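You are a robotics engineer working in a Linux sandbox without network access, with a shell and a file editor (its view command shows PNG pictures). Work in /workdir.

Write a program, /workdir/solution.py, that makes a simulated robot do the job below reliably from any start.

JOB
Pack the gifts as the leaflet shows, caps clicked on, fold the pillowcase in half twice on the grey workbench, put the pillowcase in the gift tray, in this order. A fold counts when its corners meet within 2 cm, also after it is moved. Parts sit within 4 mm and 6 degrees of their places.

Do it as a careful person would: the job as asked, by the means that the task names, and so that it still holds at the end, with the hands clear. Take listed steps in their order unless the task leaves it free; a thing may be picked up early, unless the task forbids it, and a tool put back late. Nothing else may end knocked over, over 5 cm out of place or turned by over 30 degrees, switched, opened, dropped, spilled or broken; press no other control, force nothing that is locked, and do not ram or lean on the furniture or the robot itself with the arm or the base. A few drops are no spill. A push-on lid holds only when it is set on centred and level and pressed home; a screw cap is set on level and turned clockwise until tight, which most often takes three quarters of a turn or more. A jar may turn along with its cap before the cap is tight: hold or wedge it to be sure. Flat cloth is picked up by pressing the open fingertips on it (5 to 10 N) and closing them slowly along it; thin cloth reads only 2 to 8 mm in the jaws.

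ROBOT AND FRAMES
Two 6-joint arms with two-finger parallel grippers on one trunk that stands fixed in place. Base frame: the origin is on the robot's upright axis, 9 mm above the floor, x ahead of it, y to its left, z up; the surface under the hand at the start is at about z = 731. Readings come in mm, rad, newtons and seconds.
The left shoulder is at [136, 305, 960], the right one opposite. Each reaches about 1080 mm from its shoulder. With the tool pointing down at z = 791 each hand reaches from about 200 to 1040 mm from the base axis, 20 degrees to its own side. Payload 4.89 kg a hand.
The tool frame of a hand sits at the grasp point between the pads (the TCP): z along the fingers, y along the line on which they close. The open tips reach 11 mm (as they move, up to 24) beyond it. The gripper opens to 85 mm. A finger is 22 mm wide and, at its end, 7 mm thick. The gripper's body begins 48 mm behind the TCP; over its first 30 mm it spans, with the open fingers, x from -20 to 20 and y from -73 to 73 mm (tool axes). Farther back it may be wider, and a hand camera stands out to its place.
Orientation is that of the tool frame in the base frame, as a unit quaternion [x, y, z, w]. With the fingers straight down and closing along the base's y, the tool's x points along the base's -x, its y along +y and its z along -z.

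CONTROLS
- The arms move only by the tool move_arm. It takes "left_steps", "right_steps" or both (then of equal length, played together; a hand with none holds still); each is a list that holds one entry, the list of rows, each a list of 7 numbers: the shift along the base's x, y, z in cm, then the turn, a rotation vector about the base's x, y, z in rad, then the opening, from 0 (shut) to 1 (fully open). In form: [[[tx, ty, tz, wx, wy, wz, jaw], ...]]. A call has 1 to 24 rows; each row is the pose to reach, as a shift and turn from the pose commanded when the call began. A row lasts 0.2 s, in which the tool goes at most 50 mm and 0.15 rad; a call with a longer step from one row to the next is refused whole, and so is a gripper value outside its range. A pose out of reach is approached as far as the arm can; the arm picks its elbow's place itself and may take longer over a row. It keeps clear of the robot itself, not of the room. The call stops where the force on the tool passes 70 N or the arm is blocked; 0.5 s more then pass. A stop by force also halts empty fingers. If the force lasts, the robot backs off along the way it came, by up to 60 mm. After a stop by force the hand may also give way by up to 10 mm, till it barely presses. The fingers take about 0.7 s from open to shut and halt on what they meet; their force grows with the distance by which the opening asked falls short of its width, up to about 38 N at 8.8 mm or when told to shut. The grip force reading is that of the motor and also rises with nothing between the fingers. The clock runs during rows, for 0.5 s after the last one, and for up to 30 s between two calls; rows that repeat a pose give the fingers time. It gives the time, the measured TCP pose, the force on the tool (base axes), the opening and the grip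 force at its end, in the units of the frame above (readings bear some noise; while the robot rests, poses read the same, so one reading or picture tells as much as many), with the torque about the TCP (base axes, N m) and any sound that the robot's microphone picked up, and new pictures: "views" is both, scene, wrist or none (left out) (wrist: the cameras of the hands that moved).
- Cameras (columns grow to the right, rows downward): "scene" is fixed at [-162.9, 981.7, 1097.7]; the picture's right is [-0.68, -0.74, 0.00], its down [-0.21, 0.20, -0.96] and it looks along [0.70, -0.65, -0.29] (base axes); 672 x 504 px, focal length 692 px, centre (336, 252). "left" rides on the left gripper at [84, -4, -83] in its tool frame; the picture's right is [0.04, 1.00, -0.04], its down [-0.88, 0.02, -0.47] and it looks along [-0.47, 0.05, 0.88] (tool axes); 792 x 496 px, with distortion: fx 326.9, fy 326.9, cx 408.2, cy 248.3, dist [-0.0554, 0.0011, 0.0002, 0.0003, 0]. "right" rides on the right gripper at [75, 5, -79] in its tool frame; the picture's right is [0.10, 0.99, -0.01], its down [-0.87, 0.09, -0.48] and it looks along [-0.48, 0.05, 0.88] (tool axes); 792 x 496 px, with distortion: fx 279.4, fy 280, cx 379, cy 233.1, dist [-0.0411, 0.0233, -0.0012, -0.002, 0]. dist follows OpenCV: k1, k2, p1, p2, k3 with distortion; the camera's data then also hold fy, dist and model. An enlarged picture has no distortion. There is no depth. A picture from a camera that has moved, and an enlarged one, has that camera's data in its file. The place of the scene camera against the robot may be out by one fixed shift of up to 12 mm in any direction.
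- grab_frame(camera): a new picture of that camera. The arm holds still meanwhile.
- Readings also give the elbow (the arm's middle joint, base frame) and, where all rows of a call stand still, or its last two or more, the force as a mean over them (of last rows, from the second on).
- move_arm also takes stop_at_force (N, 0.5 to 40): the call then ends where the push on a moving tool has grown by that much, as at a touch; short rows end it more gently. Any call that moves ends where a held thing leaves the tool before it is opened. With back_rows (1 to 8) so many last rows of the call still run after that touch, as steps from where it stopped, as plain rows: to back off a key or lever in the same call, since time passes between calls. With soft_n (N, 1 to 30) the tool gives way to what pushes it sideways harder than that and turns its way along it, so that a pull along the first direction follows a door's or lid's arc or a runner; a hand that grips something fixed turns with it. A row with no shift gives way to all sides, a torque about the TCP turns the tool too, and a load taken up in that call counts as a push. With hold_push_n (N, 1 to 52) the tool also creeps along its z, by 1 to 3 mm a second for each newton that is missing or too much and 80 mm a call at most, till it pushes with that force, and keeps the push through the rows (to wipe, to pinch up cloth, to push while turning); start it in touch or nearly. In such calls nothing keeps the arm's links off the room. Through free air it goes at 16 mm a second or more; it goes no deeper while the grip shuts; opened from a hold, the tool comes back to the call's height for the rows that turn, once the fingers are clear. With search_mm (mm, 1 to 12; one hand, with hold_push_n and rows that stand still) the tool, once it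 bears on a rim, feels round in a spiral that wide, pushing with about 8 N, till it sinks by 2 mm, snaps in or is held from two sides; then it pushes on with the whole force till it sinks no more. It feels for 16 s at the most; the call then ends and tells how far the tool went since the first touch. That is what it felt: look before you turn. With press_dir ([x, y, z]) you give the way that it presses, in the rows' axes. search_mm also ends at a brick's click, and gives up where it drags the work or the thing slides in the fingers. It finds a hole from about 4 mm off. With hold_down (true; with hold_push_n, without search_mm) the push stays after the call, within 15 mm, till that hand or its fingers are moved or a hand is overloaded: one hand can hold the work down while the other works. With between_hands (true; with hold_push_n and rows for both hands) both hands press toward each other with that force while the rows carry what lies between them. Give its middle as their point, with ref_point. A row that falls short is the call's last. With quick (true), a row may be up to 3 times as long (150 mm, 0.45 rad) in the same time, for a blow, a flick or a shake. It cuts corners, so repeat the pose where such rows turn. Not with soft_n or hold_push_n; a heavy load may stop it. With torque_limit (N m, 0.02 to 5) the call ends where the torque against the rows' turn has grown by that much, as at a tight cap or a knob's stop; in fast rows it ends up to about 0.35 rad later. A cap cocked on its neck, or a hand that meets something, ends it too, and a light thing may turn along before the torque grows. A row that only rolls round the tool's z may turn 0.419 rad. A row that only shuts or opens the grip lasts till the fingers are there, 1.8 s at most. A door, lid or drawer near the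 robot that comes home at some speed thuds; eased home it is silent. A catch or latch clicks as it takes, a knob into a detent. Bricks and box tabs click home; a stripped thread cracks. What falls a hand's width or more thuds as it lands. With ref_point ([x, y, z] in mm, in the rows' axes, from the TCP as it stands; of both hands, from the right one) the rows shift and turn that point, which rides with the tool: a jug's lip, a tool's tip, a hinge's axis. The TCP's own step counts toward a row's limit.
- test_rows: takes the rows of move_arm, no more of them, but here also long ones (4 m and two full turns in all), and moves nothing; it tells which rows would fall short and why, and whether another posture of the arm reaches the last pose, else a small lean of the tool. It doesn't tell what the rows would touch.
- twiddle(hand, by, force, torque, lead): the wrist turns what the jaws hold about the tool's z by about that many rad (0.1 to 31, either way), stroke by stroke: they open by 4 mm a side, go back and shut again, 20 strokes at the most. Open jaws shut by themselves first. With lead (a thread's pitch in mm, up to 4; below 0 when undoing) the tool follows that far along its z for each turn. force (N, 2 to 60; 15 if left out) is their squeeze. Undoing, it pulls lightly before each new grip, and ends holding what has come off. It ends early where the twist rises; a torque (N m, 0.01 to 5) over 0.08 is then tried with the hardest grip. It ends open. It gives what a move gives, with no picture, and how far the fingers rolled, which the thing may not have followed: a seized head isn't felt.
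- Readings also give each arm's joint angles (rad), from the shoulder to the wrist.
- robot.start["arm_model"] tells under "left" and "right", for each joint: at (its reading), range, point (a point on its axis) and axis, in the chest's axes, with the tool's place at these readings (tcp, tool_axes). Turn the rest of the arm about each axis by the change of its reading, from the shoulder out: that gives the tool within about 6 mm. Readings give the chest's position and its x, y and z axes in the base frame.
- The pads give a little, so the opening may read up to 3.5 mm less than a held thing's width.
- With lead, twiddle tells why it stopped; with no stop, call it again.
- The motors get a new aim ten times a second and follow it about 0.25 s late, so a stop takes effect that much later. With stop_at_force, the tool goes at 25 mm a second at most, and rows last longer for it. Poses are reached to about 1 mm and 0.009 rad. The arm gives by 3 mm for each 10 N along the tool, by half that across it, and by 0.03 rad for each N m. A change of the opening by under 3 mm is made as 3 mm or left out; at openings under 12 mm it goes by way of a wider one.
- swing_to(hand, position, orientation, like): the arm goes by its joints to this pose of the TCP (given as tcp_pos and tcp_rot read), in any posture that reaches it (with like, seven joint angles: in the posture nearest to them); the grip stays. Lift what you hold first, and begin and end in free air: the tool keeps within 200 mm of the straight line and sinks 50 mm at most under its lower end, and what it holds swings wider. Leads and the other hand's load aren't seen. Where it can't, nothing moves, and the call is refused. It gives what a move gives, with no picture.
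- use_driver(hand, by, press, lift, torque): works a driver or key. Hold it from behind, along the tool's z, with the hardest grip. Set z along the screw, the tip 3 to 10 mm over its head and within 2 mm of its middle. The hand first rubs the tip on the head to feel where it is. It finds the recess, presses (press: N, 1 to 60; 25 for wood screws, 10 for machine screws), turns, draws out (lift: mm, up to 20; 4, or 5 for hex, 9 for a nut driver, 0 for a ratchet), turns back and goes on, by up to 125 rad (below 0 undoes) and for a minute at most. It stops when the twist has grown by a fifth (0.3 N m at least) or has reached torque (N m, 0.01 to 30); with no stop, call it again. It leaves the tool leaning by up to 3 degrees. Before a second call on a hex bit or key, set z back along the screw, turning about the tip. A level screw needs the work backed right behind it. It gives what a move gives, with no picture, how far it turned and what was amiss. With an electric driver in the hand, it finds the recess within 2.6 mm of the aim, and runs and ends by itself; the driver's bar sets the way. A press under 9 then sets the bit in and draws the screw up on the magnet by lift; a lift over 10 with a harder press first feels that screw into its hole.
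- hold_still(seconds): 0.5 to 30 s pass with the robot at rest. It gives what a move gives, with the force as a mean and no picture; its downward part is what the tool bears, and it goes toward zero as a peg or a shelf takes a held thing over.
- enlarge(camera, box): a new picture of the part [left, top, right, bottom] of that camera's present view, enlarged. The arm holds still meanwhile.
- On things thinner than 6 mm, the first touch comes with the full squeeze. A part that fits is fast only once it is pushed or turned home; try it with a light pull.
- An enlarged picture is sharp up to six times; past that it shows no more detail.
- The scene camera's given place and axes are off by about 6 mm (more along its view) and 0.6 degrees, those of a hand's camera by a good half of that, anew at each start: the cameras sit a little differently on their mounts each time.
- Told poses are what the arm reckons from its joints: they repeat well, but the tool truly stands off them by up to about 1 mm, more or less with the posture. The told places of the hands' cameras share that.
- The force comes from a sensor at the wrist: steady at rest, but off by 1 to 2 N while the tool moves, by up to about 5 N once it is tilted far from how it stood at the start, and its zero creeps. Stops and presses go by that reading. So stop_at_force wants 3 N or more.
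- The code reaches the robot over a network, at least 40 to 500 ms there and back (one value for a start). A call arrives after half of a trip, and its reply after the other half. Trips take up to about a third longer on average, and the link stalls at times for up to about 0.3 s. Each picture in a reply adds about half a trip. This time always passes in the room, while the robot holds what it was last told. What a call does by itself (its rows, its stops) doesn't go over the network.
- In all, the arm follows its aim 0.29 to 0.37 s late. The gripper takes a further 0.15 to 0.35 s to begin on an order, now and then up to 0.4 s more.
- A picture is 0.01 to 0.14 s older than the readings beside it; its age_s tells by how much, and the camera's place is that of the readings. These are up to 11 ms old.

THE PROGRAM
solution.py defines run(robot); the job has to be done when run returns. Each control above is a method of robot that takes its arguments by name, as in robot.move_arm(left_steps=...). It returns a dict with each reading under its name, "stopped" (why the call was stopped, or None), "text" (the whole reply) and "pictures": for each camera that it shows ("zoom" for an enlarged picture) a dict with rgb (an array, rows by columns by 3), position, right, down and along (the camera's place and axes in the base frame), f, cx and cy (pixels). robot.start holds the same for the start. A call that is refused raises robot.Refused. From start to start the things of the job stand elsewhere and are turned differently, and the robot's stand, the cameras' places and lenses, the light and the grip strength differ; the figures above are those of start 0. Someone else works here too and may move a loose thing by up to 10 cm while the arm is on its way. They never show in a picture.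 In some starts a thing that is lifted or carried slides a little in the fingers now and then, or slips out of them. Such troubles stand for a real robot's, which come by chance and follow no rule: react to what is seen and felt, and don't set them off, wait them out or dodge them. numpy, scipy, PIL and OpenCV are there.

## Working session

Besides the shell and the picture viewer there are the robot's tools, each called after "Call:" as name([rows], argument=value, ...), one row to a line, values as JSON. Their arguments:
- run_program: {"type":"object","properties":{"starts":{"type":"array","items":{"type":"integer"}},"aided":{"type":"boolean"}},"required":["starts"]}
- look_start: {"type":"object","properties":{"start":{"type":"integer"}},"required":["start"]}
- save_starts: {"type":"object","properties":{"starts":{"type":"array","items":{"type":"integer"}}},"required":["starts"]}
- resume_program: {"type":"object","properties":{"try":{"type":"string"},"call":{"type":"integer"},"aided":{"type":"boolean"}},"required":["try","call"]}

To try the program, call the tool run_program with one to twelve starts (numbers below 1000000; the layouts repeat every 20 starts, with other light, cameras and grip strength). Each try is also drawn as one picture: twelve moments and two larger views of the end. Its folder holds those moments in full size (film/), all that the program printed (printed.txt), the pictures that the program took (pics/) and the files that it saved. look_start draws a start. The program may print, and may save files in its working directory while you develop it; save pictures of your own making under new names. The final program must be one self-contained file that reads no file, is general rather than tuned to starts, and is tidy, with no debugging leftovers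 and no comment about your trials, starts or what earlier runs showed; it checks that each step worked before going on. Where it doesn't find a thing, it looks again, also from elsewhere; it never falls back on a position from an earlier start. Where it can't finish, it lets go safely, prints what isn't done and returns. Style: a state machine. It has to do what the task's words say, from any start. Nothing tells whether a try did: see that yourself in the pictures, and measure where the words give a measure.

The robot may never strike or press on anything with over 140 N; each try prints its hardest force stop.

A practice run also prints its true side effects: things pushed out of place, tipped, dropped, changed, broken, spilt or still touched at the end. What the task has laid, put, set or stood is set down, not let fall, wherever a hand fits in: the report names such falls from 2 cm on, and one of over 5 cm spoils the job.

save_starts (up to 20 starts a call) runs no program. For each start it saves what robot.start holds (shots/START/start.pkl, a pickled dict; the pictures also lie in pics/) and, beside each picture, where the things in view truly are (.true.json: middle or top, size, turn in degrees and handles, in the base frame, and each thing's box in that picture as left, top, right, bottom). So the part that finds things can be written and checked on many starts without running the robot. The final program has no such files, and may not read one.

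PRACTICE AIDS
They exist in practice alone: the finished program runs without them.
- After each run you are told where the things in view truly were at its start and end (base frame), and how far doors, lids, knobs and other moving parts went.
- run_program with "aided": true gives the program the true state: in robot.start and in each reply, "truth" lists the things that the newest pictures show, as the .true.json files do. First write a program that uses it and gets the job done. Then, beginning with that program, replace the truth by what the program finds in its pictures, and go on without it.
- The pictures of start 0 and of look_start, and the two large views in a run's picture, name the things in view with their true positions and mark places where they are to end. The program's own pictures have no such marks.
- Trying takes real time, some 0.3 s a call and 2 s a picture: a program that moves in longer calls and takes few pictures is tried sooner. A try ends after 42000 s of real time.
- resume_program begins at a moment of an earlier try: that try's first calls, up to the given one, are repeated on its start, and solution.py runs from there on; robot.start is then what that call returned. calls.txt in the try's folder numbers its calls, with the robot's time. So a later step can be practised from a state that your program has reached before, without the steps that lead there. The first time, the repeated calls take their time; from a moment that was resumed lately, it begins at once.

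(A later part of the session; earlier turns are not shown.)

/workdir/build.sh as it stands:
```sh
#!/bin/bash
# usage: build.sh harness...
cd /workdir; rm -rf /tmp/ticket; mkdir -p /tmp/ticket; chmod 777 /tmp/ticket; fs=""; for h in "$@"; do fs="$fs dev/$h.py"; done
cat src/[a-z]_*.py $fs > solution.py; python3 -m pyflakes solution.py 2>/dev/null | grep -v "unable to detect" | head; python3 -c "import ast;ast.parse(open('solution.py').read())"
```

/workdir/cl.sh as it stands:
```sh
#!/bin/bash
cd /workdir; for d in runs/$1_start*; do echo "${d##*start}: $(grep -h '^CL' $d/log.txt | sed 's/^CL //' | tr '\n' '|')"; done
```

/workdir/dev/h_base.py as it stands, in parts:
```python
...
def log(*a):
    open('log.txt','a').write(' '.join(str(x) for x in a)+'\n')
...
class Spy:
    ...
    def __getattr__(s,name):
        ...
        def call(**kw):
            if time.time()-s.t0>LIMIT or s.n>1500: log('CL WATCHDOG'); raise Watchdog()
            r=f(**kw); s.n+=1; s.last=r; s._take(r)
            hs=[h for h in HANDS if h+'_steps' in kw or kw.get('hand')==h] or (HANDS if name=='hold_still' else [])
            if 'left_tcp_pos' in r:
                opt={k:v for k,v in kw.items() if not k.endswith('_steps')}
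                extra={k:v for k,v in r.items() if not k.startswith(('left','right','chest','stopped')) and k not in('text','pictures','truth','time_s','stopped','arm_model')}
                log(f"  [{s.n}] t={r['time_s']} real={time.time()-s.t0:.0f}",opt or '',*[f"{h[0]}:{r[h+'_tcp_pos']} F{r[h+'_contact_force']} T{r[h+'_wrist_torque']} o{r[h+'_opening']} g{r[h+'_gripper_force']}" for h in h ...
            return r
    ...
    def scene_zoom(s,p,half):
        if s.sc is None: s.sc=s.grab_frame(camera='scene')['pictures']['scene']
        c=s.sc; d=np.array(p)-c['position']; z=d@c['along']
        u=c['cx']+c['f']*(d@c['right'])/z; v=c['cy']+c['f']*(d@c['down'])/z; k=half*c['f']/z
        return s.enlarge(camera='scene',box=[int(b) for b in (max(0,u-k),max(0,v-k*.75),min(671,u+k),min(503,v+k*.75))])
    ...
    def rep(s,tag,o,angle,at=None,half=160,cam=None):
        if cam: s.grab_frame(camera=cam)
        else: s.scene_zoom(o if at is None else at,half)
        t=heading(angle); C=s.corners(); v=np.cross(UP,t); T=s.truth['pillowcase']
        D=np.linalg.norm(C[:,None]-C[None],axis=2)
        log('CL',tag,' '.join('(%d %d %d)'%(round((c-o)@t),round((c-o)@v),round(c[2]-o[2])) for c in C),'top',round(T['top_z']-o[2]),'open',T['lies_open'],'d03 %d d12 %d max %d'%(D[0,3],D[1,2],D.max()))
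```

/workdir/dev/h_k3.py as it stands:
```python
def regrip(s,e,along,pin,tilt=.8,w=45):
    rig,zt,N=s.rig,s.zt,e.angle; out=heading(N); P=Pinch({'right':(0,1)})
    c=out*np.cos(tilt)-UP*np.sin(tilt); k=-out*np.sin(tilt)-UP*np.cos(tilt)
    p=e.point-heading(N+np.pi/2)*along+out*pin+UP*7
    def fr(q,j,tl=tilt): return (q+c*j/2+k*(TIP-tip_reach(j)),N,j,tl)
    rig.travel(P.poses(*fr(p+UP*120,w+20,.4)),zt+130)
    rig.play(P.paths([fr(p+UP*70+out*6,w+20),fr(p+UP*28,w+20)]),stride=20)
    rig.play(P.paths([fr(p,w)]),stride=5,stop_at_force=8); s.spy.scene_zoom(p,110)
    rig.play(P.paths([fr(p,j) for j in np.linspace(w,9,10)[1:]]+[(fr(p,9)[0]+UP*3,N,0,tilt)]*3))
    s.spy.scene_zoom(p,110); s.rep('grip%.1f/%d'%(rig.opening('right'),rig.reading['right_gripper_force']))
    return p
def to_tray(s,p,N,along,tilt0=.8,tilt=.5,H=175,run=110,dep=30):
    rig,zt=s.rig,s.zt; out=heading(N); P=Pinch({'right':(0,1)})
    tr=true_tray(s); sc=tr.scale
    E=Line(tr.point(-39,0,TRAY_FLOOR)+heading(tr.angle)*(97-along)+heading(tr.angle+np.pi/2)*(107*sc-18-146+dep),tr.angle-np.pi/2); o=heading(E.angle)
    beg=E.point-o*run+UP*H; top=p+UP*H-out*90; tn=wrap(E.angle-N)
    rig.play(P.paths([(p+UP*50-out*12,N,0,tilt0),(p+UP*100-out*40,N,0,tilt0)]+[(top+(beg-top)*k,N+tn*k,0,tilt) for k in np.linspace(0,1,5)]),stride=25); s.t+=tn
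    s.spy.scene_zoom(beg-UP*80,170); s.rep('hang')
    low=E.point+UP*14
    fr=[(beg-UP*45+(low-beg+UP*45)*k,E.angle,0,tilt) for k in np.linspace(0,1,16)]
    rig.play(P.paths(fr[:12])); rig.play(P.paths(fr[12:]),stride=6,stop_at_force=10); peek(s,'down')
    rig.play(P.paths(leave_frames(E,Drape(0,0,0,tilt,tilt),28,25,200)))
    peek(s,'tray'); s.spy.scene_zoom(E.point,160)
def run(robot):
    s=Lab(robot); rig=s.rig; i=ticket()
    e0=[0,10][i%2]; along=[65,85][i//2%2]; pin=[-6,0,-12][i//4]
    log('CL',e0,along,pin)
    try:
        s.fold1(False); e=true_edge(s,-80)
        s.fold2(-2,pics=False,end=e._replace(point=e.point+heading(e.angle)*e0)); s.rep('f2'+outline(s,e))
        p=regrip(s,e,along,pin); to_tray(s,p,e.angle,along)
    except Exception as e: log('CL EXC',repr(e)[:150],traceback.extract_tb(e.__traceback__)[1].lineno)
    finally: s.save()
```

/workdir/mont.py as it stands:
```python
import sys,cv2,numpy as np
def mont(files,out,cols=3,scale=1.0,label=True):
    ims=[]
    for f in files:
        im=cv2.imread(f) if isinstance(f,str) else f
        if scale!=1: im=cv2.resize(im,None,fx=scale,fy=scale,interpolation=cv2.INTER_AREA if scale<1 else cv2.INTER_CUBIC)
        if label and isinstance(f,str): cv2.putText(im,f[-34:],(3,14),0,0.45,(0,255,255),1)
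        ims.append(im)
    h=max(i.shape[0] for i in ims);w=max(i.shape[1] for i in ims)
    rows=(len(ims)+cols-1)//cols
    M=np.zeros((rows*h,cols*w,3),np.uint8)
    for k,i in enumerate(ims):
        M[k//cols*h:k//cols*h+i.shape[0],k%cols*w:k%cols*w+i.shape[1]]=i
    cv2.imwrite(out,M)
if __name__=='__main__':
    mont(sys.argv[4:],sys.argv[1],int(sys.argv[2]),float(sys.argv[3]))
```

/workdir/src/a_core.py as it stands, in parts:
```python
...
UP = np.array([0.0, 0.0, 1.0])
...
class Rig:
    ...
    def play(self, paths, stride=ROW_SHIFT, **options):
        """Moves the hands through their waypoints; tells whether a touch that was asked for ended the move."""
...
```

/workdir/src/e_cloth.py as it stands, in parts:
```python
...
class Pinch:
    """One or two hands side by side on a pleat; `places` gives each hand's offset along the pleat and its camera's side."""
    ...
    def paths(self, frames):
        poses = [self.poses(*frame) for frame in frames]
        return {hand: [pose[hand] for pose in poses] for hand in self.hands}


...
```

Call:
run_program(starts=[1,2,3,4,5,6,7,9,10,12,16,18], aided=true)

```text
start 1: the program ran to its end; ended at 82 s after 33 calls; force stops 0; side effects: gt case is still touched; picture: runs/035_start1/film.png
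truly, at the start (base frame, mm): pillow mist bottle middle [639.0, 324.0, 788.0], turned 152.0 degrees; sleep balm jar middle [489.0, 311.0, 761.0], turned -63.0 degrees; lavender oil bottle middle [625.0, 209.0, 777.0], turned -41.0 degrees; white spray cap middle [753.0, 229.0, 753.0], turned 15.0 degrees; balm lid middle [709.0, 295.0, 747.0], turned -1.0 degrees; pillowcase middle [638.0, -65.0, 732.0], its own corners [[434.0, 94.0, 732.0], [431.0, -208.0, 732.0], [833.0, -218.0, 733.0], [837.0, 84.0, 732.0]], 100% lying open; grey workbench top [812.0, -96.0, 731.0], turned -90.0 degrees; gift tray top [579.0, -430.0, 735.0], turned -90.0 degrees; small gift board middle [622.0, 269.0, 735.0], turned -110.0 degrees; gift tray middle [616.0, -430.0, 750.0], turned -90.0 degrees; gift set leaflet middle [1009.0, -68.0, 858.0], turned -85.0 degrees
truly, at the end (base frame, mm): pillow mist bottle middle [639.0, 324.0, 788.0], turned 152.0 degrees; sleep balm jar middle [489.0, 311.0, 761.0], turned -63.0 degrees; lavender oil bottle middle [625.0, 209.0, 777.0], turned -41.0 degrees; white spray cap middle [753.0, 229.0, 753.0], turned 15.0 degrees; balm lid middle [709.0, 295.0, 747.0], turned -1.0 degrees; pillowcase middle [585.0, -293.0, 834.0], its own corners [[648.0, -308.0, 767.0], [631.0, -319.0, 766.0], [625.0, -341.0, 774.0], [652.0, -302.0, 783.0]], 10% lying open; grey workbench top [812.0, -96.0, 731.0], turned -90.0 degrees; gift tray top [579.0, -430.0, 735.0], turned -90.0 degrees; gift tray middle [616.0, -430.0, 750.0], turned -90.0 degrees

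start 2: the program ran to its end; ended at 84 s after 31 calls; force stops 0; side effects: none; picture: runs/035_start2/film.png
truly, at the start (base frame, mm): pillow mist bottle middle [635.0, 298.0, 797.0], turned -36.0 degrees; sleep balm jar middle [423.0, 363.0, 765.0], turned 90.0 degrees; lavender oil bottle middle [471.0, 255.0, 786.0], turned 107.0 degrees; white spray cap middle [612.0, 198.0, 761.0], turned 61.0 degrees; balm lid middle [395.0, 218.0, 755.0], turned -38.0 degrees; pillowcase middle [519.0, -63.0, 740.0], its own corners [[335.0, 120.0, 740.0], [295.0, -179.0, 740.0], [694.0, -237.0, 741.0], [734.0, 61.0, 740.0]], 100% lying open; grey workbench top [688.0, -114.0, 739.0], turned -97.0 degrees; gift tray top [415.0, -418.0, 743.0], turned -97.0 degrees; gift set leaflet middle [905.0, -176.0, 870.0], turned -117.0 degrees; small gift board middle [497.0, 267.0, 743.0], turned -97.0 degrees; gift tray middle [453.0, -423.0, 758.0], turned -97.0 degrees
truly, at the end (base frame, mm): pillow mist bottle middle [635.0, 298.0, 797.0], turned -36.0 degrees; sleep balm jar middle [423.0, 363.0, 765.0], turned 90.0 degrees; lavender oil bottle middle [471.0, 255.0, 786.0], turned 107.0 degrees; white spray cap middle [612.0, 198.0, 761.0], turned 61.0 degrees; balm lid middle [395.0, 218.0, 755.0], turned -38.0 degrees; pillowcase middle [343.0, 8.0, 743.0], its own corners [[407.0, -96.0, 743.0], [399.0, -94.0, 741.0], [391.0, -103.0, 740.0], [391.0, -92.0, 745.0]], 27% lying open; grey workbench top [688.0, -114.0, 739.0], turned -97.0 degrees; gift tray top [415.0, -418.0, 743.0], turned -97.0 degrees; gift tray middle [453.0, -423.0, 758.0], turned -97.0 degrees; small gift board middle [497.0, 267.0, 743.0], turned -97.0 degrees

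start 3: the program ran to its end; ended at 87 s after 32 calls; force stops 0; side effects: gt case is still touched; picture: runs/035_start3/film.png
truly, at the start (base frame, mm): pillow mist bottle middle [657.0, 317.0, 798.0], turned -26.0 degrees; sleep balm jar middle [437.0, 303.0, 767.0], turned 163.0 degrees; lavender oil bottle middle [507.0, 359.0, 786.0], turned -45.0 degrees; white spray cap middle [639.0, 359.0, 758.0], turned -110.0 degrees; balm lid middle [490.0, 230.0, 752.0], turned 162.0 degrees; pillowcase middle [558.0, -12.0, 737.0], its own corners [[353.0, 146.0, 737.0], [351.0, -156.0, 737.0], [754.0, -163.0, 738.0], [756.0, 138.0, 737.0]], 100% lying open; grey workbench top [732.0, -41.0, 736.0], turned -90.0 degrees; gift tray top [497.0, -377.0, 740.0], turned -90.0 degrees; small gift board middle [562.0, 317.0, 740.0], turned -63.0 degrees; gift tray middle [539.0, -377.0, 757.0], turned -90.0 degrees
truly, at the end (base frame, mm): pillow mist bottle middle [657.0, 317.0, 798.0], turned -26.0 degrees; sleep balm jar middle [437.0, 303.0, 767.0], turned 163.0 degrees; lavender oil bottle middle [507.0, 359.0, 786.0], turned -45.0 degrees; white spray cap middle [639.0, 359.0, 758.0], turned -110.0 degrees; balm lid middle [490.0, 230.0, 752.0], turned 162.0 degrees; pillowcase middle [505.0, -244.0, 863.0], its own corners [[566.0, -257.0, 786.0], [563.0, -260.0, 788.0], [564.0, -263.0, 788.0], [565.0, -255.0, 800.0]], 11% lying open; grey workbench top [732.0, -41.0, 736.0], turned -90.0 degrees; gift tray top [497.0, -377.0, 740.0], turned -90.0 degrees; gift tray middle [539.0, -377.0, 757.0], turned -90.0 degrees; small gift board middle [562.0, 317.0, 740.0], turned -63.0 degrees

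start 4: the program ran to its end; ended at 88 s after 36 calls; force stops 0; side effects: gt case is still touched; picture: runs/035_start4/film.png
truly, at the start (base frame, mm): pillow mist bottle middle [480.0, 418.0, 795.0], turned -55.0 degrees; sleep balm jar middle [420.0, 324.0, 759.0], turned -165.0 degrees; lavender oil bottle middle [671.0, 408.0, 784.0], turned -78.0 degrees; white spray cap middle [567.0, 419.0, 759.0], turned 160.0 degrees; balm lid middle [593.0, 349.0, 754.0], turned -82.0 degrees; pillowcase middle [576.0, 43.0, 738.0], its own corners [[369.0, 198.0, 739.0], [372.0, -104.0, 739.0], [774.0, -105.0, 740.0], [772.0, 196.0, 739.0]], 100% lying open; grey workbench top [751.0, 16.0, 738.0], turned -89.0 degrees; gift tray top [525.0, -323.0, 742.0], turned -89.0 degrees; gift tray middle [562.0, -323.0, 757.0], turned -89.0 degrees; small gift board middle [555.0, 390.0, 742.0], turned -106.0 degrees; gift set leaflet middle [945.0, 4.0, 875.0], turned -80.0 degrees
truly, at the end (base frame, mm): pillow mist bottle middle [480.0, 418.0, 795.0], turned -55.0 degrees; sleep balm jar middle [420.0, 324.0, 759.0], turned -165.0 degrees; lavender oil bottle middle [671.0, 408.0, 784.0], turned -78.0 degrees; white spray cap middle [567.0, 419.0, 759.0], turned 160.0 degrees; balm lid middle [593.0, 349.0, 754.0], turned -82.0 degrees; pillowcase middle [522.0, -221.0, 857.0], its own corners [[588.0, -233.0, 779.0], [571.0, -249.0, 777.0], [572.0, -260.0, 777.0], [593.0, -236.0, 794.0]], 12% lying open; grey workbench top [751.0, 16.0, 738.0], turned -89.0 degrees; gift tray top [525.0, -323.0, 742.0], turned -89.0 degrees; gift tray middle [562.0, -323.0, 757.0], turned -89.0 degrees; small gift board middle [555.0, 390.0, 742.0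], turned -106.0 degrees

start 5: the program ran to its end; ended at 93 s after 30 calls; force stops 0; side effects: gt case is still touched; picture: runs/035_start5/film.png
truly, at the start (base frame, mm): pillow mist bottle middle [761.0, 227.0, 813.0], turned 27.0 degrees; sleep balm jar middle [575.0, 310.0, 781.0], turned -104.0 degrees; lavender oil bottle middle [538.0, 277.0, 800.0], turned -2.0 degrees; white spray cap middle [668.0, 425.0, 762.0], turned -10.0 degrees; balm lid middle [750.0, 346.0, 765.0], turned -46.0 degrees; pillowcase middle [643.0, -9.0, 749.0], its own corners [[462.0, 176.0, 749.0], [418.0, -122.0, 749.0], [815.0, -187.0, 751.0], [860.0, 111.0, 749.0]], 100% lying open; grey workbench top [811.0, -63.0, 748.0], turned -98.0 degrees; gift tray top [529.0, -362.0, 753.0], turned -98.0 degrees; small gift board middle [652.0, 311.0, 752.0], turned -101.0 degrees; gift tray middle [572.0, -368.0, 770.0], turned -98.0 degrees
truly, at the end (base frame, mm): pillow mist bottle middle [761.0, 227.0, 813.0], turned 27.0 degrees; sleep balm jar middle [575.0, 310.0, 781.0], turned -104.0 degrees; lavender oil bottle middle [538.0, 277.0, 800.0], turned -2.0 degrees; white spray cap middle [668.0, 425.0, 762.0], turned -10.0 degrees; balm lid middle [750.0, 346.0, 765.0], turned -46.0 degrees; pillowcase middle [548.0, -251.0, 870.0], its own corners [[622.0, -276.0, 805.0], [625.0, -281.0, 808.0], [573.0, -236.0, 790.0], [616.0, -264.0, 821.0]], 10% lying open; grey workbench top [811.0, -63.0, 748.0], turned -98.0 degrees; gift tray top [529.0, -362.0, 753.0], turned -98.0 degrees; gift tray middle [572.0, -368.0, 770.0], turned -98.0 degrees

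start 6: the program ran to its end; ended at 99 s after 33 calls; force stops 0; side effects: gt case is still touched; picture: runs/035_start6/film.png
truly, at the start (base frame, mm): pillow mist bottle middle [679.0, 155.0, 793.0], turned 26.0 degrees; sleep balm jar middle [639.0, 266.0, 762.0], turned -31.0 degrees; lavender oil bottle middle [582.0, 194.0, 780.0], turned 156.0 degrees; white spray cap middle [729.0, 132.0, 753.0], turned -175.0 degrees; balm lid middle [526.0, 215.0, 747.0], turned 77.0 degrees; pillowcase middle [600.0, -94.0, 731.0], its own corners [[430.0, 100.0, 731.0], [369.0, -195.0, 731.0], [763.0, -281.0, 733.0], [824.0, 14.0, 731.0]], 100% lying open; grey workbench top [765.0, -158.0, 731.0], turned -101.0 degrees; gift tray top [468.0, -440.0, 735.0], turned -101.0 degrees; small gift board middle [647.0, 223.0, 734.0], turned -106.0 degrees; gift tray middle [509.0, -449.0, 752.0], turned -101.0 degrees; gift set leaflet middle [978.0, -246.0, 859.0], turned -117.0 degrees
truly, at the end (base frame, mm): pillow mist bottle middle [679.0, 155.0, 793.0], turned 26.0 degrees; sleep balm jar middle [639.0, 266.0, 762.0], turned -31.0 degrees; lavender oil bottle middle [582.0, 194.0, 780.0], turned 156.0 degrees; white spray cap middle [729.0, 132.0, 753.0], turned -175.0 degrees; balm lid middle [526.0, 215.0, 747.0], turned 77.0 degrees; pillowcase middle [508.0, -315.0, 853.0], its own corners [[587.0, -337.0, 803.0], [570.0, -339.0, 793.0], [577.0, -342.0, 797.0], [584.0, -333.0, 817.0]], 9% lying open; grey workbench top [765.0, -158.0, 731.0], turned -101.0 degrees; gift tray top [468.0, -440.0, 735.0], turned -101.0 degrees; gift tray middle [509.0, -449.0, 752.0], turned -101.0 degrees

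start 7: the program ran to its end; ended at 87 s after 31 calls; force stops 0; side effects: gt case is still touched; picture: runs/035_start7/film.png
truly, at the start (base frame, mm): pillow mist bottle middle [569.0, 178.0, 799.0], turned -91.0 degrees; sleep balm jar middle [641.0, 262.0, 775.0], turned 179.0 degrees; lavender oil bottle middle [754.0, 289.0, 793.0], turned 111.0 degrees; white spray cap middle [703.0, 269.0, 766.0], turned -61.0 degrees; balm lid middle [818.0, 185.0, 759.0], turned -177.0 degrees; pillowcase middle [695.0, -99.0, 744.0], its own corners [[519.0, 90.0, 744.0], [468.0, -207.0, 744.0], [864.0, -280.0, 745.0], [915.0, 17.0, 744.0]], 100% lying open; grey workbench top [862.0, -156.0, 743.0], turned -99.0 degrees; gift tray top [575.0, -449.0, 747.0], turned -99.0 degrees; small gift board middle [769.0, 232.0, 747.0], turned -91.0 degrees; gift tray middle [617.0, -456.0, 764.0], turned -99.0 degrees
truly, at the end (base frame, mm): pillow mist bottle middle [569.0, 178.0, 799.0], turned -91.0 degrees; sleep balm jar middle [641.0, 262.0, 775.0], turned 179.0 degrees; lavender oil bottle middle [754.0, 289.0, 793.0], turned 111.0 degrees; white spray cap middle [703.0, 269.0, 766.0], turned -61.0 degrees; balm lid middle [818.0, 185.0, 759.0], turned -177.0 degrees; pillowcase middle [609.0, -321.0, 879.0], its own corners [[691.0, -328.0, 827.0], [687.0, -336.0, 822.0], [668.0, -347.0, 806.0], [693.0, -329.0, 843.0]], 12% lying open; grey workbench top [862.0, -156.0, 743.0], turned -99.0 degrees; gift tray top [575.0, -449.0, 747.0], turned -99.0 degrees; gift tray middle [617.0, -456.0, 764.0], turned -99.0 degrees; gift set leaflet middle [1030.0, -405.0, 882.0], turned -90.0 degrees

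start 9: the program ran to its end; ended at 84 s after 34 calls; force stops 0; side effects: gt case is still touched; picture: runs/035_start9/film.png
truly, at the start (base frame, mm): pillow mist bottle middle [771.0, 96.0, 799.0], turned 62.0 degrees; sleep balm jar middle [652.0, 238.0, 776.0], turned 154.0 degrees; lavender oil bottle middle [814.0, 312.0, 760.0], turned 167.0 degrees; white spray cap middle [843.0, 134.0, 767.0], turned 100.0 degrees; balm lid middle [687.0, 149.0, 760.0], turned 57.0 degrees; pillowcase middle [689.0, -140.0, 745.0], its own corners [[530.0, 64.0, 745.0], [453.0, -227.0, 745.0], [841.0, -335.0, 746.0], [918.0, -44.0, 745.0]], 100% lying open; grey workbench top [850.0, -212.0, 744.0], turned -104.0 degrees; gift tray top [538.0, -478.0, 748.0], turned -104.0 degrees; gift tray middle [578.0, -488.0, 765.0], turned -104.0 degrees; small gift board middle [749.0, 192.0, 748.0], turned -104.0 degrees
truly, at the end (base frame, mm): pillow mist bottle middle [771.0, 96.0, 799.0], turned 62.0 degrees; sleep balm jar middle [652.0, 238.0, 776.0], turned 154.0 degrees; lavender oil bottle middle [814.0, 312.0, 760.0], turned 167.0 degrees; white spray cap middle [843.0, 134.0, 767.0], turned 100.0 degrees; balm lid middle [687.0, 149.0, 760.0], turned 57.0 degrees; pillowcase middle [575.0, -356.0, 855.0], its own corners [[640.0, -384.0, 788.0], [633.0, -382.0, 788.0], [618.0, -396.0, 785.0], [651.0, -376.0, 803.0]], 12% lying open; grey workbench top [850.0, -212.0, 744.0], turned -104.0 degrees; gift tray top [538.0, -478.0, 748.0], turned -104.0 degrees; gift tray middle [578.0, -488.0, 765.0], turned -104.0 degrees

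start 10: the program ran to its end; ended at 87 s after 33 calls; force stops 0; side effects: gt case is still touched; picture: runs/035_start10/film.png
truly, at the start (base frame, mm): pillow mist bottle middle [697.0, 281.0, 799.0], turned 156.0 degrees; sleep balm jar middle [488.0, 337.0, 768.0], turned 90.0 degrees; lavender oil bottle middle [733.0, 214.0, 787.0], turned -3.0 degrees; white spray cap middle [728.0, 346.0, 762.0], turned -174.0 degrees; balm lid middle [611.0, 272.0, 756.0], turned -81.0 degrees; pillowcase middle [609.0, -26.0, 741.0], its own corners [[428.0, 158.0, 741.0], [385.0, -140.0, 741.0], [783.0, -202.0, 743.0], [826.0, 96.0, 741.0]], 100% lying open; grey workbench top [778.0, -79.0, 740.0], turned -98.0 degrees; gift tray top [501.0, -380.0, 744.0], turned -98.0 degrees; small gift board middle [634.0, 313.0, 744.0], turned -109.0 degrees; gift tray middle [540.0, -385.0, 760.0], turned -98.0 degrees
truly, at the end (base frame, mm): pillow mist bottle middle [697.0, 281.0, 799.0], turned 156.0 degrees; sleep balm jar middle [488.0, 337.0, 768.0], turned 90.0 degrees; lavender oil bottle middle [733.0, 214.0, 787.0], turned -3.0 degrees; white spray cap middle [728.0, 346.0, 762.0], turned -174.0 degrees; balm lid middle [611.0, 272.0, 756.0], turned -81.0 degrees; pillowcase middle [528.0, -274.0, 839.0], its own corners [[589.0, -287.0, 780.0], [597.0, -315.0, 781.0], [593.0, -326.0, 780.0], [594.0, -270.0, 786.0]], 12% lying open; grey workbench top [778.0, -79.0, 740.0], turned -98.0 degrees; gift tray top [501.0, -380.0, 744.0], turned -98.0 degrees; gift tray middle [540.0, -385.0, 760.0], turned -98.0 degrees

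start 12: the program ran to its end; ended at 89 s after 31 calls; force stops 0; side effects: gt case is still touched; picture: runs/035_start12/film.png
truly, at the start (base frame, mm): pillow mist bottle middle [539.0, 95.0, 803.0], turned -4.0 degrees; sleep balm jar middle [502.0, 199.0, 772.0], turned 177.0 degrees; lavender oil bottle middle [641.0, 201.0, 790.0], turned -66.0 degrees; white spray cap middle [751.0, 102.0, 763.0], turned -3.0 degrees; balm lid middle [798.0, 147.0, 756.0], turned -66.0 degrees; pillowcase middle [602.0, -167.0, 740.0], its own corners [[441.0, 35.0, 740.0], [367.0, -257.0, 740.0], [756.0, -361.0, 742.0], [830.0, -69.0, 740.0]], 100% lying open; grey workbench top [764.0, -238.0, 740.0], turned -104.0 degrees; gift tray top [453.0, -507.0, 744.0], turned -104.0 degrees; small gift board middle [649.0, 142.0, 744.0], turned -92.0 degrees; gift set leaflet middle [958.0, -319.0, 874.0], turned -104.0 degrees; gift tray middle [495.0, -517.0, 761.0], turned -104.0 degrees
truly, at the end (base frame, mm): pillow mist bottle middle [539.0, 95.0, 803.0], turned -4.0 degrees; sleep balm jar middle [502.0, 199.0, 772.0], turned 177.0 degrees; lavender oil bottle middle [641.0, 201.0, 790.0], turned -66.0 degrees; white spray cap middle [751.0, 102.0, 763.0], turned -3.0 degrees; balm lid middle [798.0, 147.0, 756.0], turned -66.0 degrees; pillowcase middle [487.0, -348.0, 877.0], its own corners [[534.0, -378.0, 805.0], [532.0, -382.0, 807.0], [524.0, -387.0, 807.0], [543.0, -379.0, 822.0]], 10% lying open; grey workbench top [764.0, -238.0, 740.0], turned -104.0 degrees; gift tray top [453.0, -507.0, 744.0], turned -104.0 degrees; gift tray middle [495.0, -517.0, 761.0], turned -104.0 degrees

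start 16: the program ran to its end; ended at 90 s after 34 calls; force stops 0; side effects: gt case is still touched; picture: runs/035_start16/film.png
truly, at the start (base frame, mm): pillow mist bottle middle [500.0, 292.0, 807.0], turned 131.0 degrees; sleep balm jar middle [496.0, 410.0, 771.0], turned -48.0 degrees; lavender oil bottle middle [802.0, 256.0, 764.0], turned 86.0 degrees; white spray cap middle [669.0, 210.0, 761.0], turned -8.0 degrees; balm lid middle [579.0, 331.0, 765.0], turned -3.0 degrees; pillowcase middle [607.0, -11.0, 750.0], its own corners [[432.0, 180.0, 750.0], [378.0, -117.0, 750.0], [774.0, -194.0, 751.0], [828.0, 102.0, 750.0]], 100% lying open; grey workbench top [773.0, -71.0, 749.0], turned -100.0 degrees; gift tray top [486.0, -361.0, 753.0], turned -100.0 degrees; small gift board middle [621.0, 310.0, 753.0], turned -92.0 degrees; gift tray middle [524.0, -367.0, 768.0], turned -100.0 degrees
truly, at the end (base frame, mm): pillow mist bottle middle [500.0, 292.0, 807.0], turned 131.0 degrees; sleep balm jar middle [496.0, 410.0, 771.0], turned -48.0 degrees; lavender oil bottle middle [802.0, 256.0, 764.0], turned 86.0 degrees; white spray cap middle [669.0, 210.0, 761.0], turned -8.0 degrees; balm lid middle [579.0, 331.0, 765.0], turned -3.0 degrees; pillowcase middle [509.0, -279.0, 877.0], its own corners [[580.0, -294.0, 804.0], [584.0, -301.0, 808.0], [576.0, -311.0, 801.0], [584.0, -296.0, 818.0]], 12% lying open; grey workbench top [773.0, -71.0, 749.0], turned -100.0 degrees; gift tray top [486.0, -361.0, 753.0], turned -100.0 degrees; gift tray middle [524.0, -367.0, 768.0], turned -100.0 degrees; gift set leaflet middle [923.0, -253.0, 876.0], turned -88.0 degrees; small gift board middle [621.0, 310.0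, 753.0], turned -92.0 degrees

start 18: the program ran to its end; ended at 82 s after 32 calls; force stops 0; side effects: gt case is still touched; picture: runs/035_start18/film.png
truly, at the start (base frame, mm): pillow mist bottle middle [389.0, 251.0, 801.0], turned 31.0 degrees; sleep balm jar middle [364.0, 327.0, 769.0], turned -123.0 degrees; lavender oil bottle middle [548.0, 390.0, 788.0], turned -179.0 degrees; white spray cap middle [478.0, 266.0, 760.0], turned -170.0 degrees; balm lid middle [634.0, 281.0, 753.0], turned -6.0 degrees; pillowcase middle [545.0, 12.0, 737.0], its own corners [[338.0, 168.0, 737.0], [340.0, -134.0, 737.0], [743.0, -136.0, 739.0], [741.0, 165.0, 737.0]], 100% lying open; grey workbench top [720.0, -15.0, 737.0], turned -89.0 degrees; gift tray top [487.0, -354.0, 741.0], turned -89.0 degrees; small gift board middle [504.0, 322.0, 740.0], turned -82.0 degrees; gift tray middle [530.0, -353.0, 758.0], turned -89.0 degrees; gift set leaflet middle [911.0, -74.0, 878.0], turned -71.0 degrees
truly, at the end (base frame, mm): pillow mist bottle middle [389.0, 251.0, 801.0], turned 31.0 degrees; sleep balm jar middle [364.0, 327.0, 769.0], turned -123.0 degrees; lavender oil bottle middle [548.0, 390.0, 788.0], turned -179.0 degrees; white spray cap middle [478.0, 266.0, 760.0], turned -170.0 degrees; balm lid middle [634.0, 281.0, 753.0], turned -6.0 degrees; pillowcase middle [505.0, -231.0, 858.0], its own corners [[574.0, -244.0, 796.0], [566.0, -244.0, 798.0], [568.0, -252.0, 801.0], [570.0, -238.0, 807.0]], 10% lying open; grey workbench top [720.0, -15.0, 737.0], turned -89.0 degrees; gift tray top [487.0, -354.0, 741.0], turned -89.0 degrees; gift tray middle [530.0, -353.0, 758.0], turned -89.0 degrees; small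 gift board middle [504.0, 322.0, 740.0], turned -82.0 degrees; gift set leaflet middle [911.0, -74.0, 878.0], turned -71.0 degrees
```

```bash
cd /workdir && ./cl.sh 035
```

```text
1: 0 65 -6|pleat L-4 D7 j4/4 g41/8|f2[37,4,4 22,-180,28 -120,-2,3] 15,-4 9,2 2,8 z5 h37 a27 G18|grip41.5/0 15,-4 9,2 2,8 z5 h37 a27 G18|hang -5,-3 -16,-20 -38,-22 z18 h203 a11 G45|EXC Trouble('the arm does not get any farther') 1732|
10: 0 65 0|pleat L-5 D8 j4/4 g10/8|f2[36,6,9 19,-187,20 -114,7,1] 12,-3 7,4 -1,9 z7 h31 a27 G17|grip10.8/32 13,-3 8,4 0,9 z7 h31 a27 G17|hang -11,2 -38,14 -49,11 z7 h206 a10 G50|EXC Trouble('the arm does not get any farther') 1732|
12: 10 85 -6|pleat L-7 D3 j5/4 g21/4|f2[40,6,-13 38,-172,20 -97,-186,2] 16,-2 5,-2 -4,8 z5 h30 a26 G23|grip6.0/14 16,-2 5,-2 -4,8 z5 h30 a24 G23|hang 0,-7 -5,-9 -12,-16 z18 h207 a10 G25|EXC Trouble('the arm does not get any farther') 1732|
16: 10 85 -12|pleat L-5 D4 j7/11 g17/26|f2[45,6,4 35,-188,23 -109,-194,1] 13,-4 9,-3 4,3 z6 h30 a27 G14|grip13.5/24 14,-3 9,-2 4,4 z6 h33 a25 G14|hang 2,-4 -3,2 -13,-5 z18 h224 a12 G23|EXC Trouble('the arm does not get any farther') 1732|
18: 0 65 -12|pleat L7 D9 j5/3 g25/25|f2[35,4,10 20,-177,24 -102,-195,18] 13,1 8,-5 -1,1 z6 h36 a26 G14|grip12.5/21 13,2 8,-4 -1,2 z6 h36 a25 G14|hang -6,5 -6,-4 -14,-1 z12 h222 a10 G15|EXC Trouble('the arm does not get any farther') 1732|
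2: 0 85 0|pleat L1 D11 j5/3 g24/24|f2[35,6,7 15,-190,8 -116,-189,1] 16,2 8,1 1,11 z5 h29 a27 G18|grip40.9/0 16,2 8,1 1,11 z5 h29 a27 G18|hang -2,16 -1,8 -11,1 z5 h29 a27 G18|EXC Trouble('the arm does not get any farther') 1732|
3: 0 85 -12|pleat L3 D7 j5/3 g24/25|f2[35,4,6 21,-177,23 -109,-196,1] 15,-1 10,-3 2,0 z5 h31 a26 G15|grip10.5/20 15,-1 10,-3 3,0 z5 h31 a25 G15|hang -2,1 -5,-2 -8,-1 z15 h218 a10 G15|EXC Trouble('the arm does not get any farther') 1732|
4: 0 85 -6|miss|pleat L-6 D4 j4/4 g40/13|f2[39,7,3 19,-178,24 -120,2,3] 14,-6 10,-4 0,6 z5 h33 a27 G19|grip3.5/17 15,-6 11,-4 1,7 z5 h38 a26 G19|hang 1,-8 -16,-25 -27,-26 z17 h208 a11 G41|EXC Trouble('the arm does not get any farther') 1732|
5: 10 85 0|pleat L-2 D8 j6/4 g21/11|f2[39,0,-20 30,-186,-16 -109,0,3] 15,0 10,2 1,12 z5 h16 a26 G19|grip6.1/26 16,1 11,2 3,13 z5 h25 a25 G18|hang -11,7 -17,10 17,-46 z42 h201 a11 G72|EXC Trouble('the arm does not get any farther') 1732|
6: 10 65 -6|pleat L-4 D5 j4/4 g39/8|f2[37,-184,-12 31,7,-27 -103,-191,0] 15,1 8,-1 3,4 z6 h16 a25 G15|grip8.0/38 14,0 9,-1 4,3 z6 h27 a23 G15|hang -5,3 -10,-13 -11,-5 z23 h200 a9 G28|EXC Trouble('the arm does not get any farther') 1732|
7: 10 65 -12|pleat L-4 D7 j4/4 g29/8|f2[39,5,-23 37,-181,22 -102,3,2] 15,-4 8,2 3,7 z6 h33 a26 G16|grip12.9/26 15,-5 11,1 10,6 z6 h28 a23 G17|hang 2,-2 -7,-4 -20,-21 z38 h206 a12 G48|EXC Trouble('the arm does not get any farther') 1732|
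9: 10 65 0|pleat L-4 D4 j4/10 g25/19|f2[41,7,-11 30,-178,21 -110,3,3] 14,-3 7,-4 2,4 z7 h34 a27 G15|grip3.0/25 16,-6 10,-5 5,2 z6 h37 a26 G18|hang -8,-5 -7,-12 -27,-24 z21 h209 a13 G42|EXC Trouble('the arm does not get any farther') 1732|
```

```bash
cd /workdir && f(){ ls runs/035_start$1/pics/*zoom.png; }; python3 mont.py v/a.jpg 3 0.7 $(f 3) $(f 10) $(f 4) $(f 12); grep -A8 '^CL f2' runs/035_start1/log.txt | cut -c1-220; grep -A8 '^CL f2' runs/035_start2/log.txt | cut -c1-220; grep -A8 '^CL f2' runs/035_start3/log.txt | cut -c1-220
```

```text
CL f2[37,4,4 22,-180,28 -120,-2,3] 15,-4 9,2 2,8 z5 h37 a27 G18
  [21] t=65.5 real=264  r:[390.7, -15.4, 852.3] F[0.2, 1.2, 1.2] T[-0.22, 0.11, -0.03] o65.7 g0.1  
  [22] t=67.5 real=265  r:[383.0, -16.0, 755.1] F[0.0, 2.6, 2.6] T[-0.36, 0.3, -0.21] o65.7 g0.0  
  [23] t=69.1 real=266 {'stop_at_force': 8} r:[385.8, -15.3, 743.4] F[0.3, 2.0, 2.5] T[-0.3, 0.31, -0.15] o45.6 g0.1  
  [25] t=70.9 real=269  r:[385.7, -15.4, 743.4] F[-0.1, 1.8, 2.5] T[-0.28, 0.27, -0.13] o41.5 g0.0  
CL grip41.5/0 15,-4 9,2 2,8 z5 h37 a27 G18
  [27] t=76.4 real=300  r:[586.8, -296.6, 931.7] F[0.8, 0.8, 0.0] T[-0.19, 0.17, 0.01] o3.1 g40.4  
  [28] t=77.4 real=305  r:[587.7, -296.0, 931.8] F[0.8, 0.2, -0.1] T[-0.09, 0.16, 0.02] o3.1 g41.0  
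CL hang -5,-3 -16,-20 -38,-22 z18 h203 a11 G45
CL f2[35,6,7 15,-190,8 -116,-189,1] 16,2 8,1 1,11 z5 h29 a27 G18
  [21] t=68.3 real=280  r:[272.5, 7.3, 860.2] F[0.3, -0.6, -0.9] T[0.07, -0.02, 0.01] o64.7 g0.1  
  [22] t=70.0 real=281  r:[259.4, 8.8, 801.1] F[0.6, -0.3, -1.3] T[0.01, -0.09, -0.01] o64.7 g0.0  
  [23] t=71.8 real=282 {'stop_at_force': 8} r:[259.4, 8.8, 801.1] F[0.4, -0.3, -1.3] T[0.01, -0.11, 0.01] o44.8 g0.1  
  [25] t=73.9 real=284  r:[259.5, 8.7, 800.1] F[0.3, -0.3, -1.5] T[0.02, -0.13, 0.02] o40.9 g0.0  
CL grip40.9/0 16,2 8,1 1,11 z5 h29 a27 G18
  [27] t=79.7 real=290  r:[423.6, -287.2, 940.2] F[0.3, 0.0, 0.0] T[0.01, 0.05, 0.04] o0.0 g15.9  
  [28] t=80.8 real=291  r:[423.6, -287.1, 940.2] F[0.3, 0.3, -0.1] T[-0.01, 0.05, 0.03] o0.0 g14.9  
CL hang -2,16 -1,8 -11,1 z5 h29 a27 G18
CL f2[35,4,6 21,-177,23 -109,-196,1] 15,-1 10,-3 2,0 z5 h31 a26 G15
  [21] t=66.8 real=242  r:[316.9, 5.3, 857.6] F[2.2, 0.2, -0.9] T[-0.05, 0.26, 0.03] o65.6 g0.1  
  [22] t=69.1 real=245  r:[309.4, 4.9, 760.6] F[2.6, 0.4, -1.3] T[-0.09, 0.17, 0.01] o65.6 g0.0  
  [23] t=70.9 real=248 {'stop_at_force': 8} r:[313.5, 5.4, 742.2] F[2.4, 0.9, -0.8] T[-0.14, 0.21, -0.05] o44.9 g0.0  
  [25] t=74.9 real=267  r:[315.3, 4.7, 752.8] F[-23.4, 4.0, -20.0] T[0.0, 0.92, -0.23] o10.5 g20.0  
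CL grip10.5/20 15,-1 10,-3 3,0 z5 h31 a25 G15
  [27] t=81.3 real=303  r:[502.4, -248.2, 943.6] F[-0.1, 1.0, -0.9] T[-0.08, -0.01, -0.05] o4.4 g4.3  
  [28] t=82.5 real=311  r:[502.6, -248.3, 943.5] F[0.5, 0.9, -0.8] T[-0.09, 0.06, -0.01] o4.4 g4.2  
CL hang -2,1 -5,-2 -8,-1 z15 h218 a10 G15
```

View /workdir/v/a.jpg

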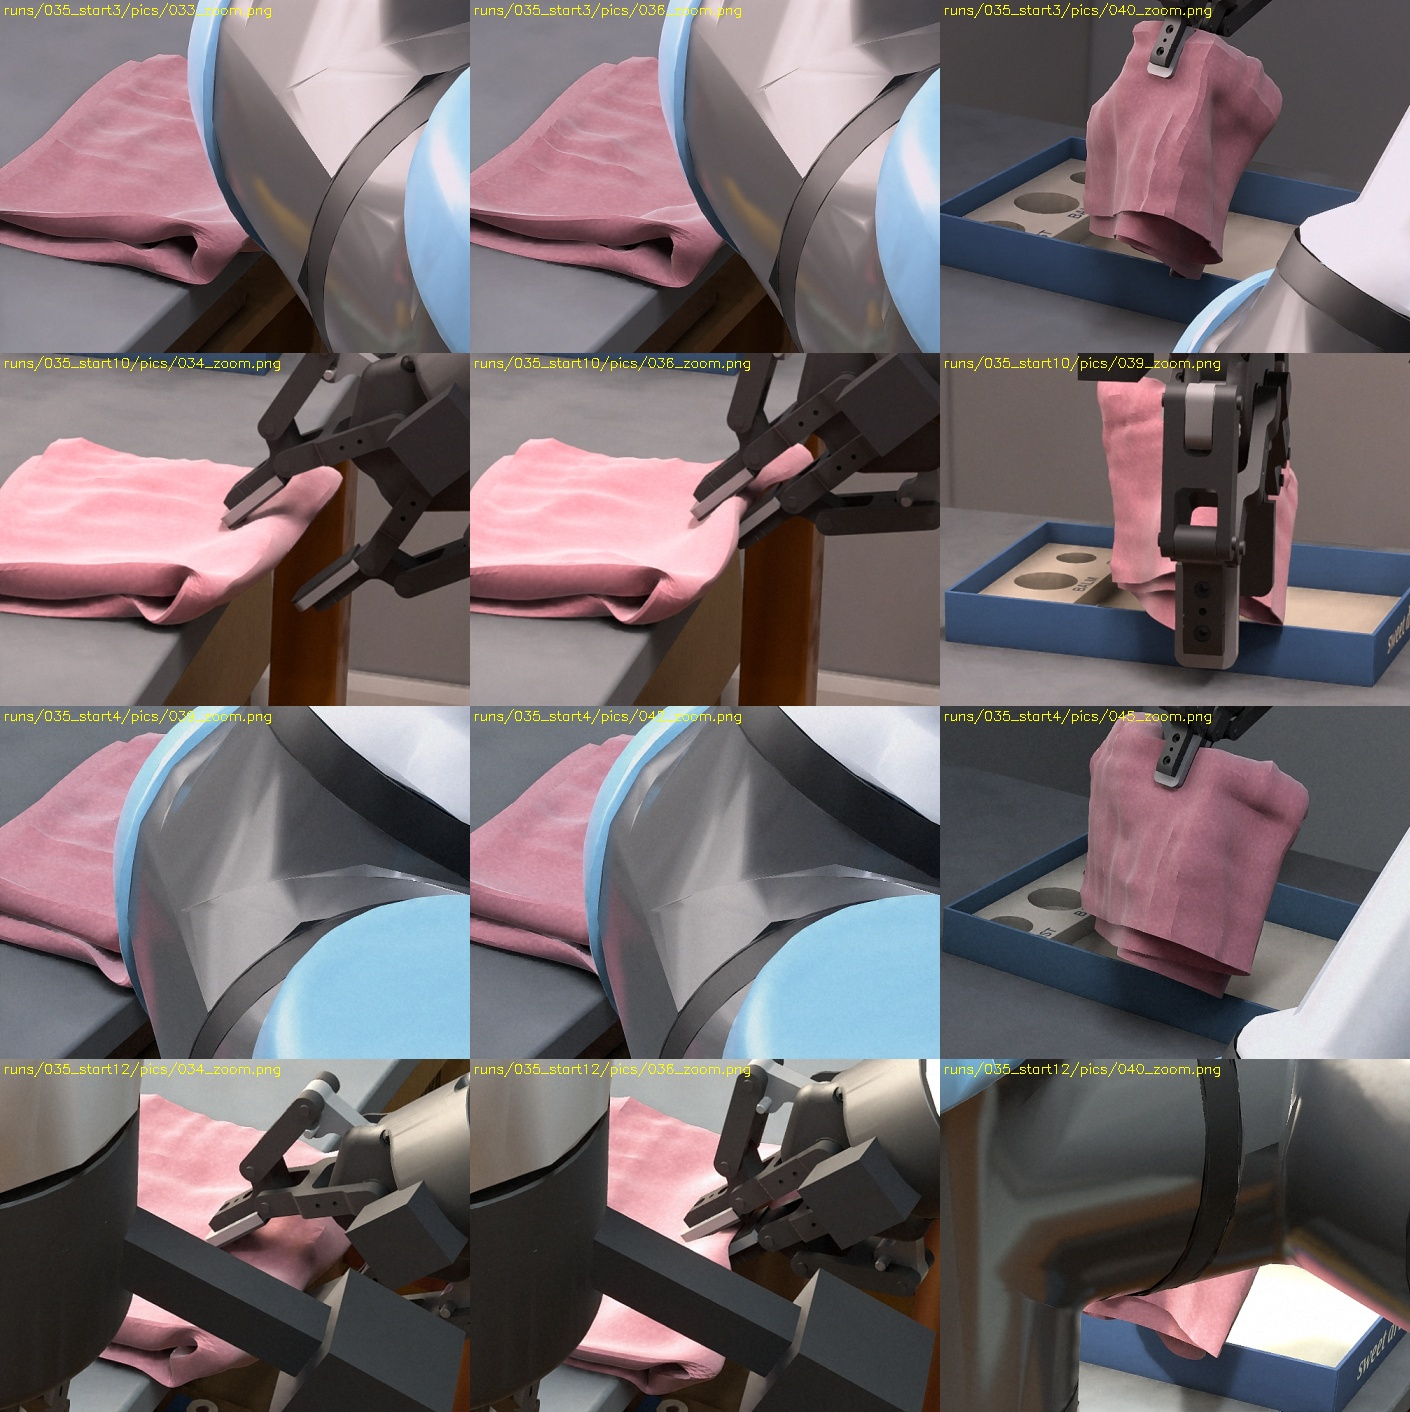

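```bash
cd /workdir && python3 - <<'E'
p='dev/h_base.py'; s=open(p).read()
s=s.replace("if not k.startswith(('left','right','chest','stopped'))","if not k.startswith(('left_tcp','right_tcp','left_con','right_con','left_wr','right_wr','left_op','right_op','left_gr','right_gr','left_jo','right_jo','left_el','right_el','chest','stopped'))")
open(p,'w').write(s)
p='dev/h_k3.py'; s=open(p).read()
s=s.replace("Pinch({'right':(0,1)})","Pinch({'right':(0,-1)})")
s=s.replace("e0=[0,10][i%2]; along=[65,85][i//2%2]; pin=[-6,0,-12][i//4]\n    log('CL',e0,along,pin)","e0=0; tilt=[.75,.55][i%2]; along=[70,90][i//2%2]; pin=[-6,-12,-18][i//4]\n    log('CL',tilt,along,pin)")
s=s.replace("p=regrip(s,e,along,pin); to_tray(s,p,e.angle,along)","p=regrip(s,e,along,pin,tilt); to_tray(s,p,e.angle,along,tilt)")
s=s.replace("""    rig.play(P.paths([fr(p,j) for j in np.linspace(w,9,10)[1:]]+[(fr(p,9)[0]+UP*3,N,0,tilt)]*3))""",
"""    j0=max(9,(-pin+1)/np.cos(tilt)); lift=(j0+7)*np.sin(tilt)-6
    rig.play(P.paths([fr(p,j) for j in np.linspace(w,j0,9)[1:]]+[fr(p,j0)]+[fr(p+UP*lift*q,j0) for q in (.5,1)]+[(fr(p+UP*lift,j0)[0],N,0,tilt)]*3))""")
s=s.replace("; s.spy.scene_zoom(p,110)\n","\n").replace("s.spy.scene_zoom(beg-UP*80,170); s.rep('hang')","")
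s=s.replace("rig.play(P.paths([fr(p+UP*70+out*6,w+20),fr(p+UP*28,w+20)]),stride=20)","rig.play(P.paths([fr(p+UP*70,w+20,.5),fr(p+UP*28,w+20,.6)]),stride=20)")
open(p,'w').write(s)
E
./build.sh h_base h_lab h_k3
```

```text
(no output)
```

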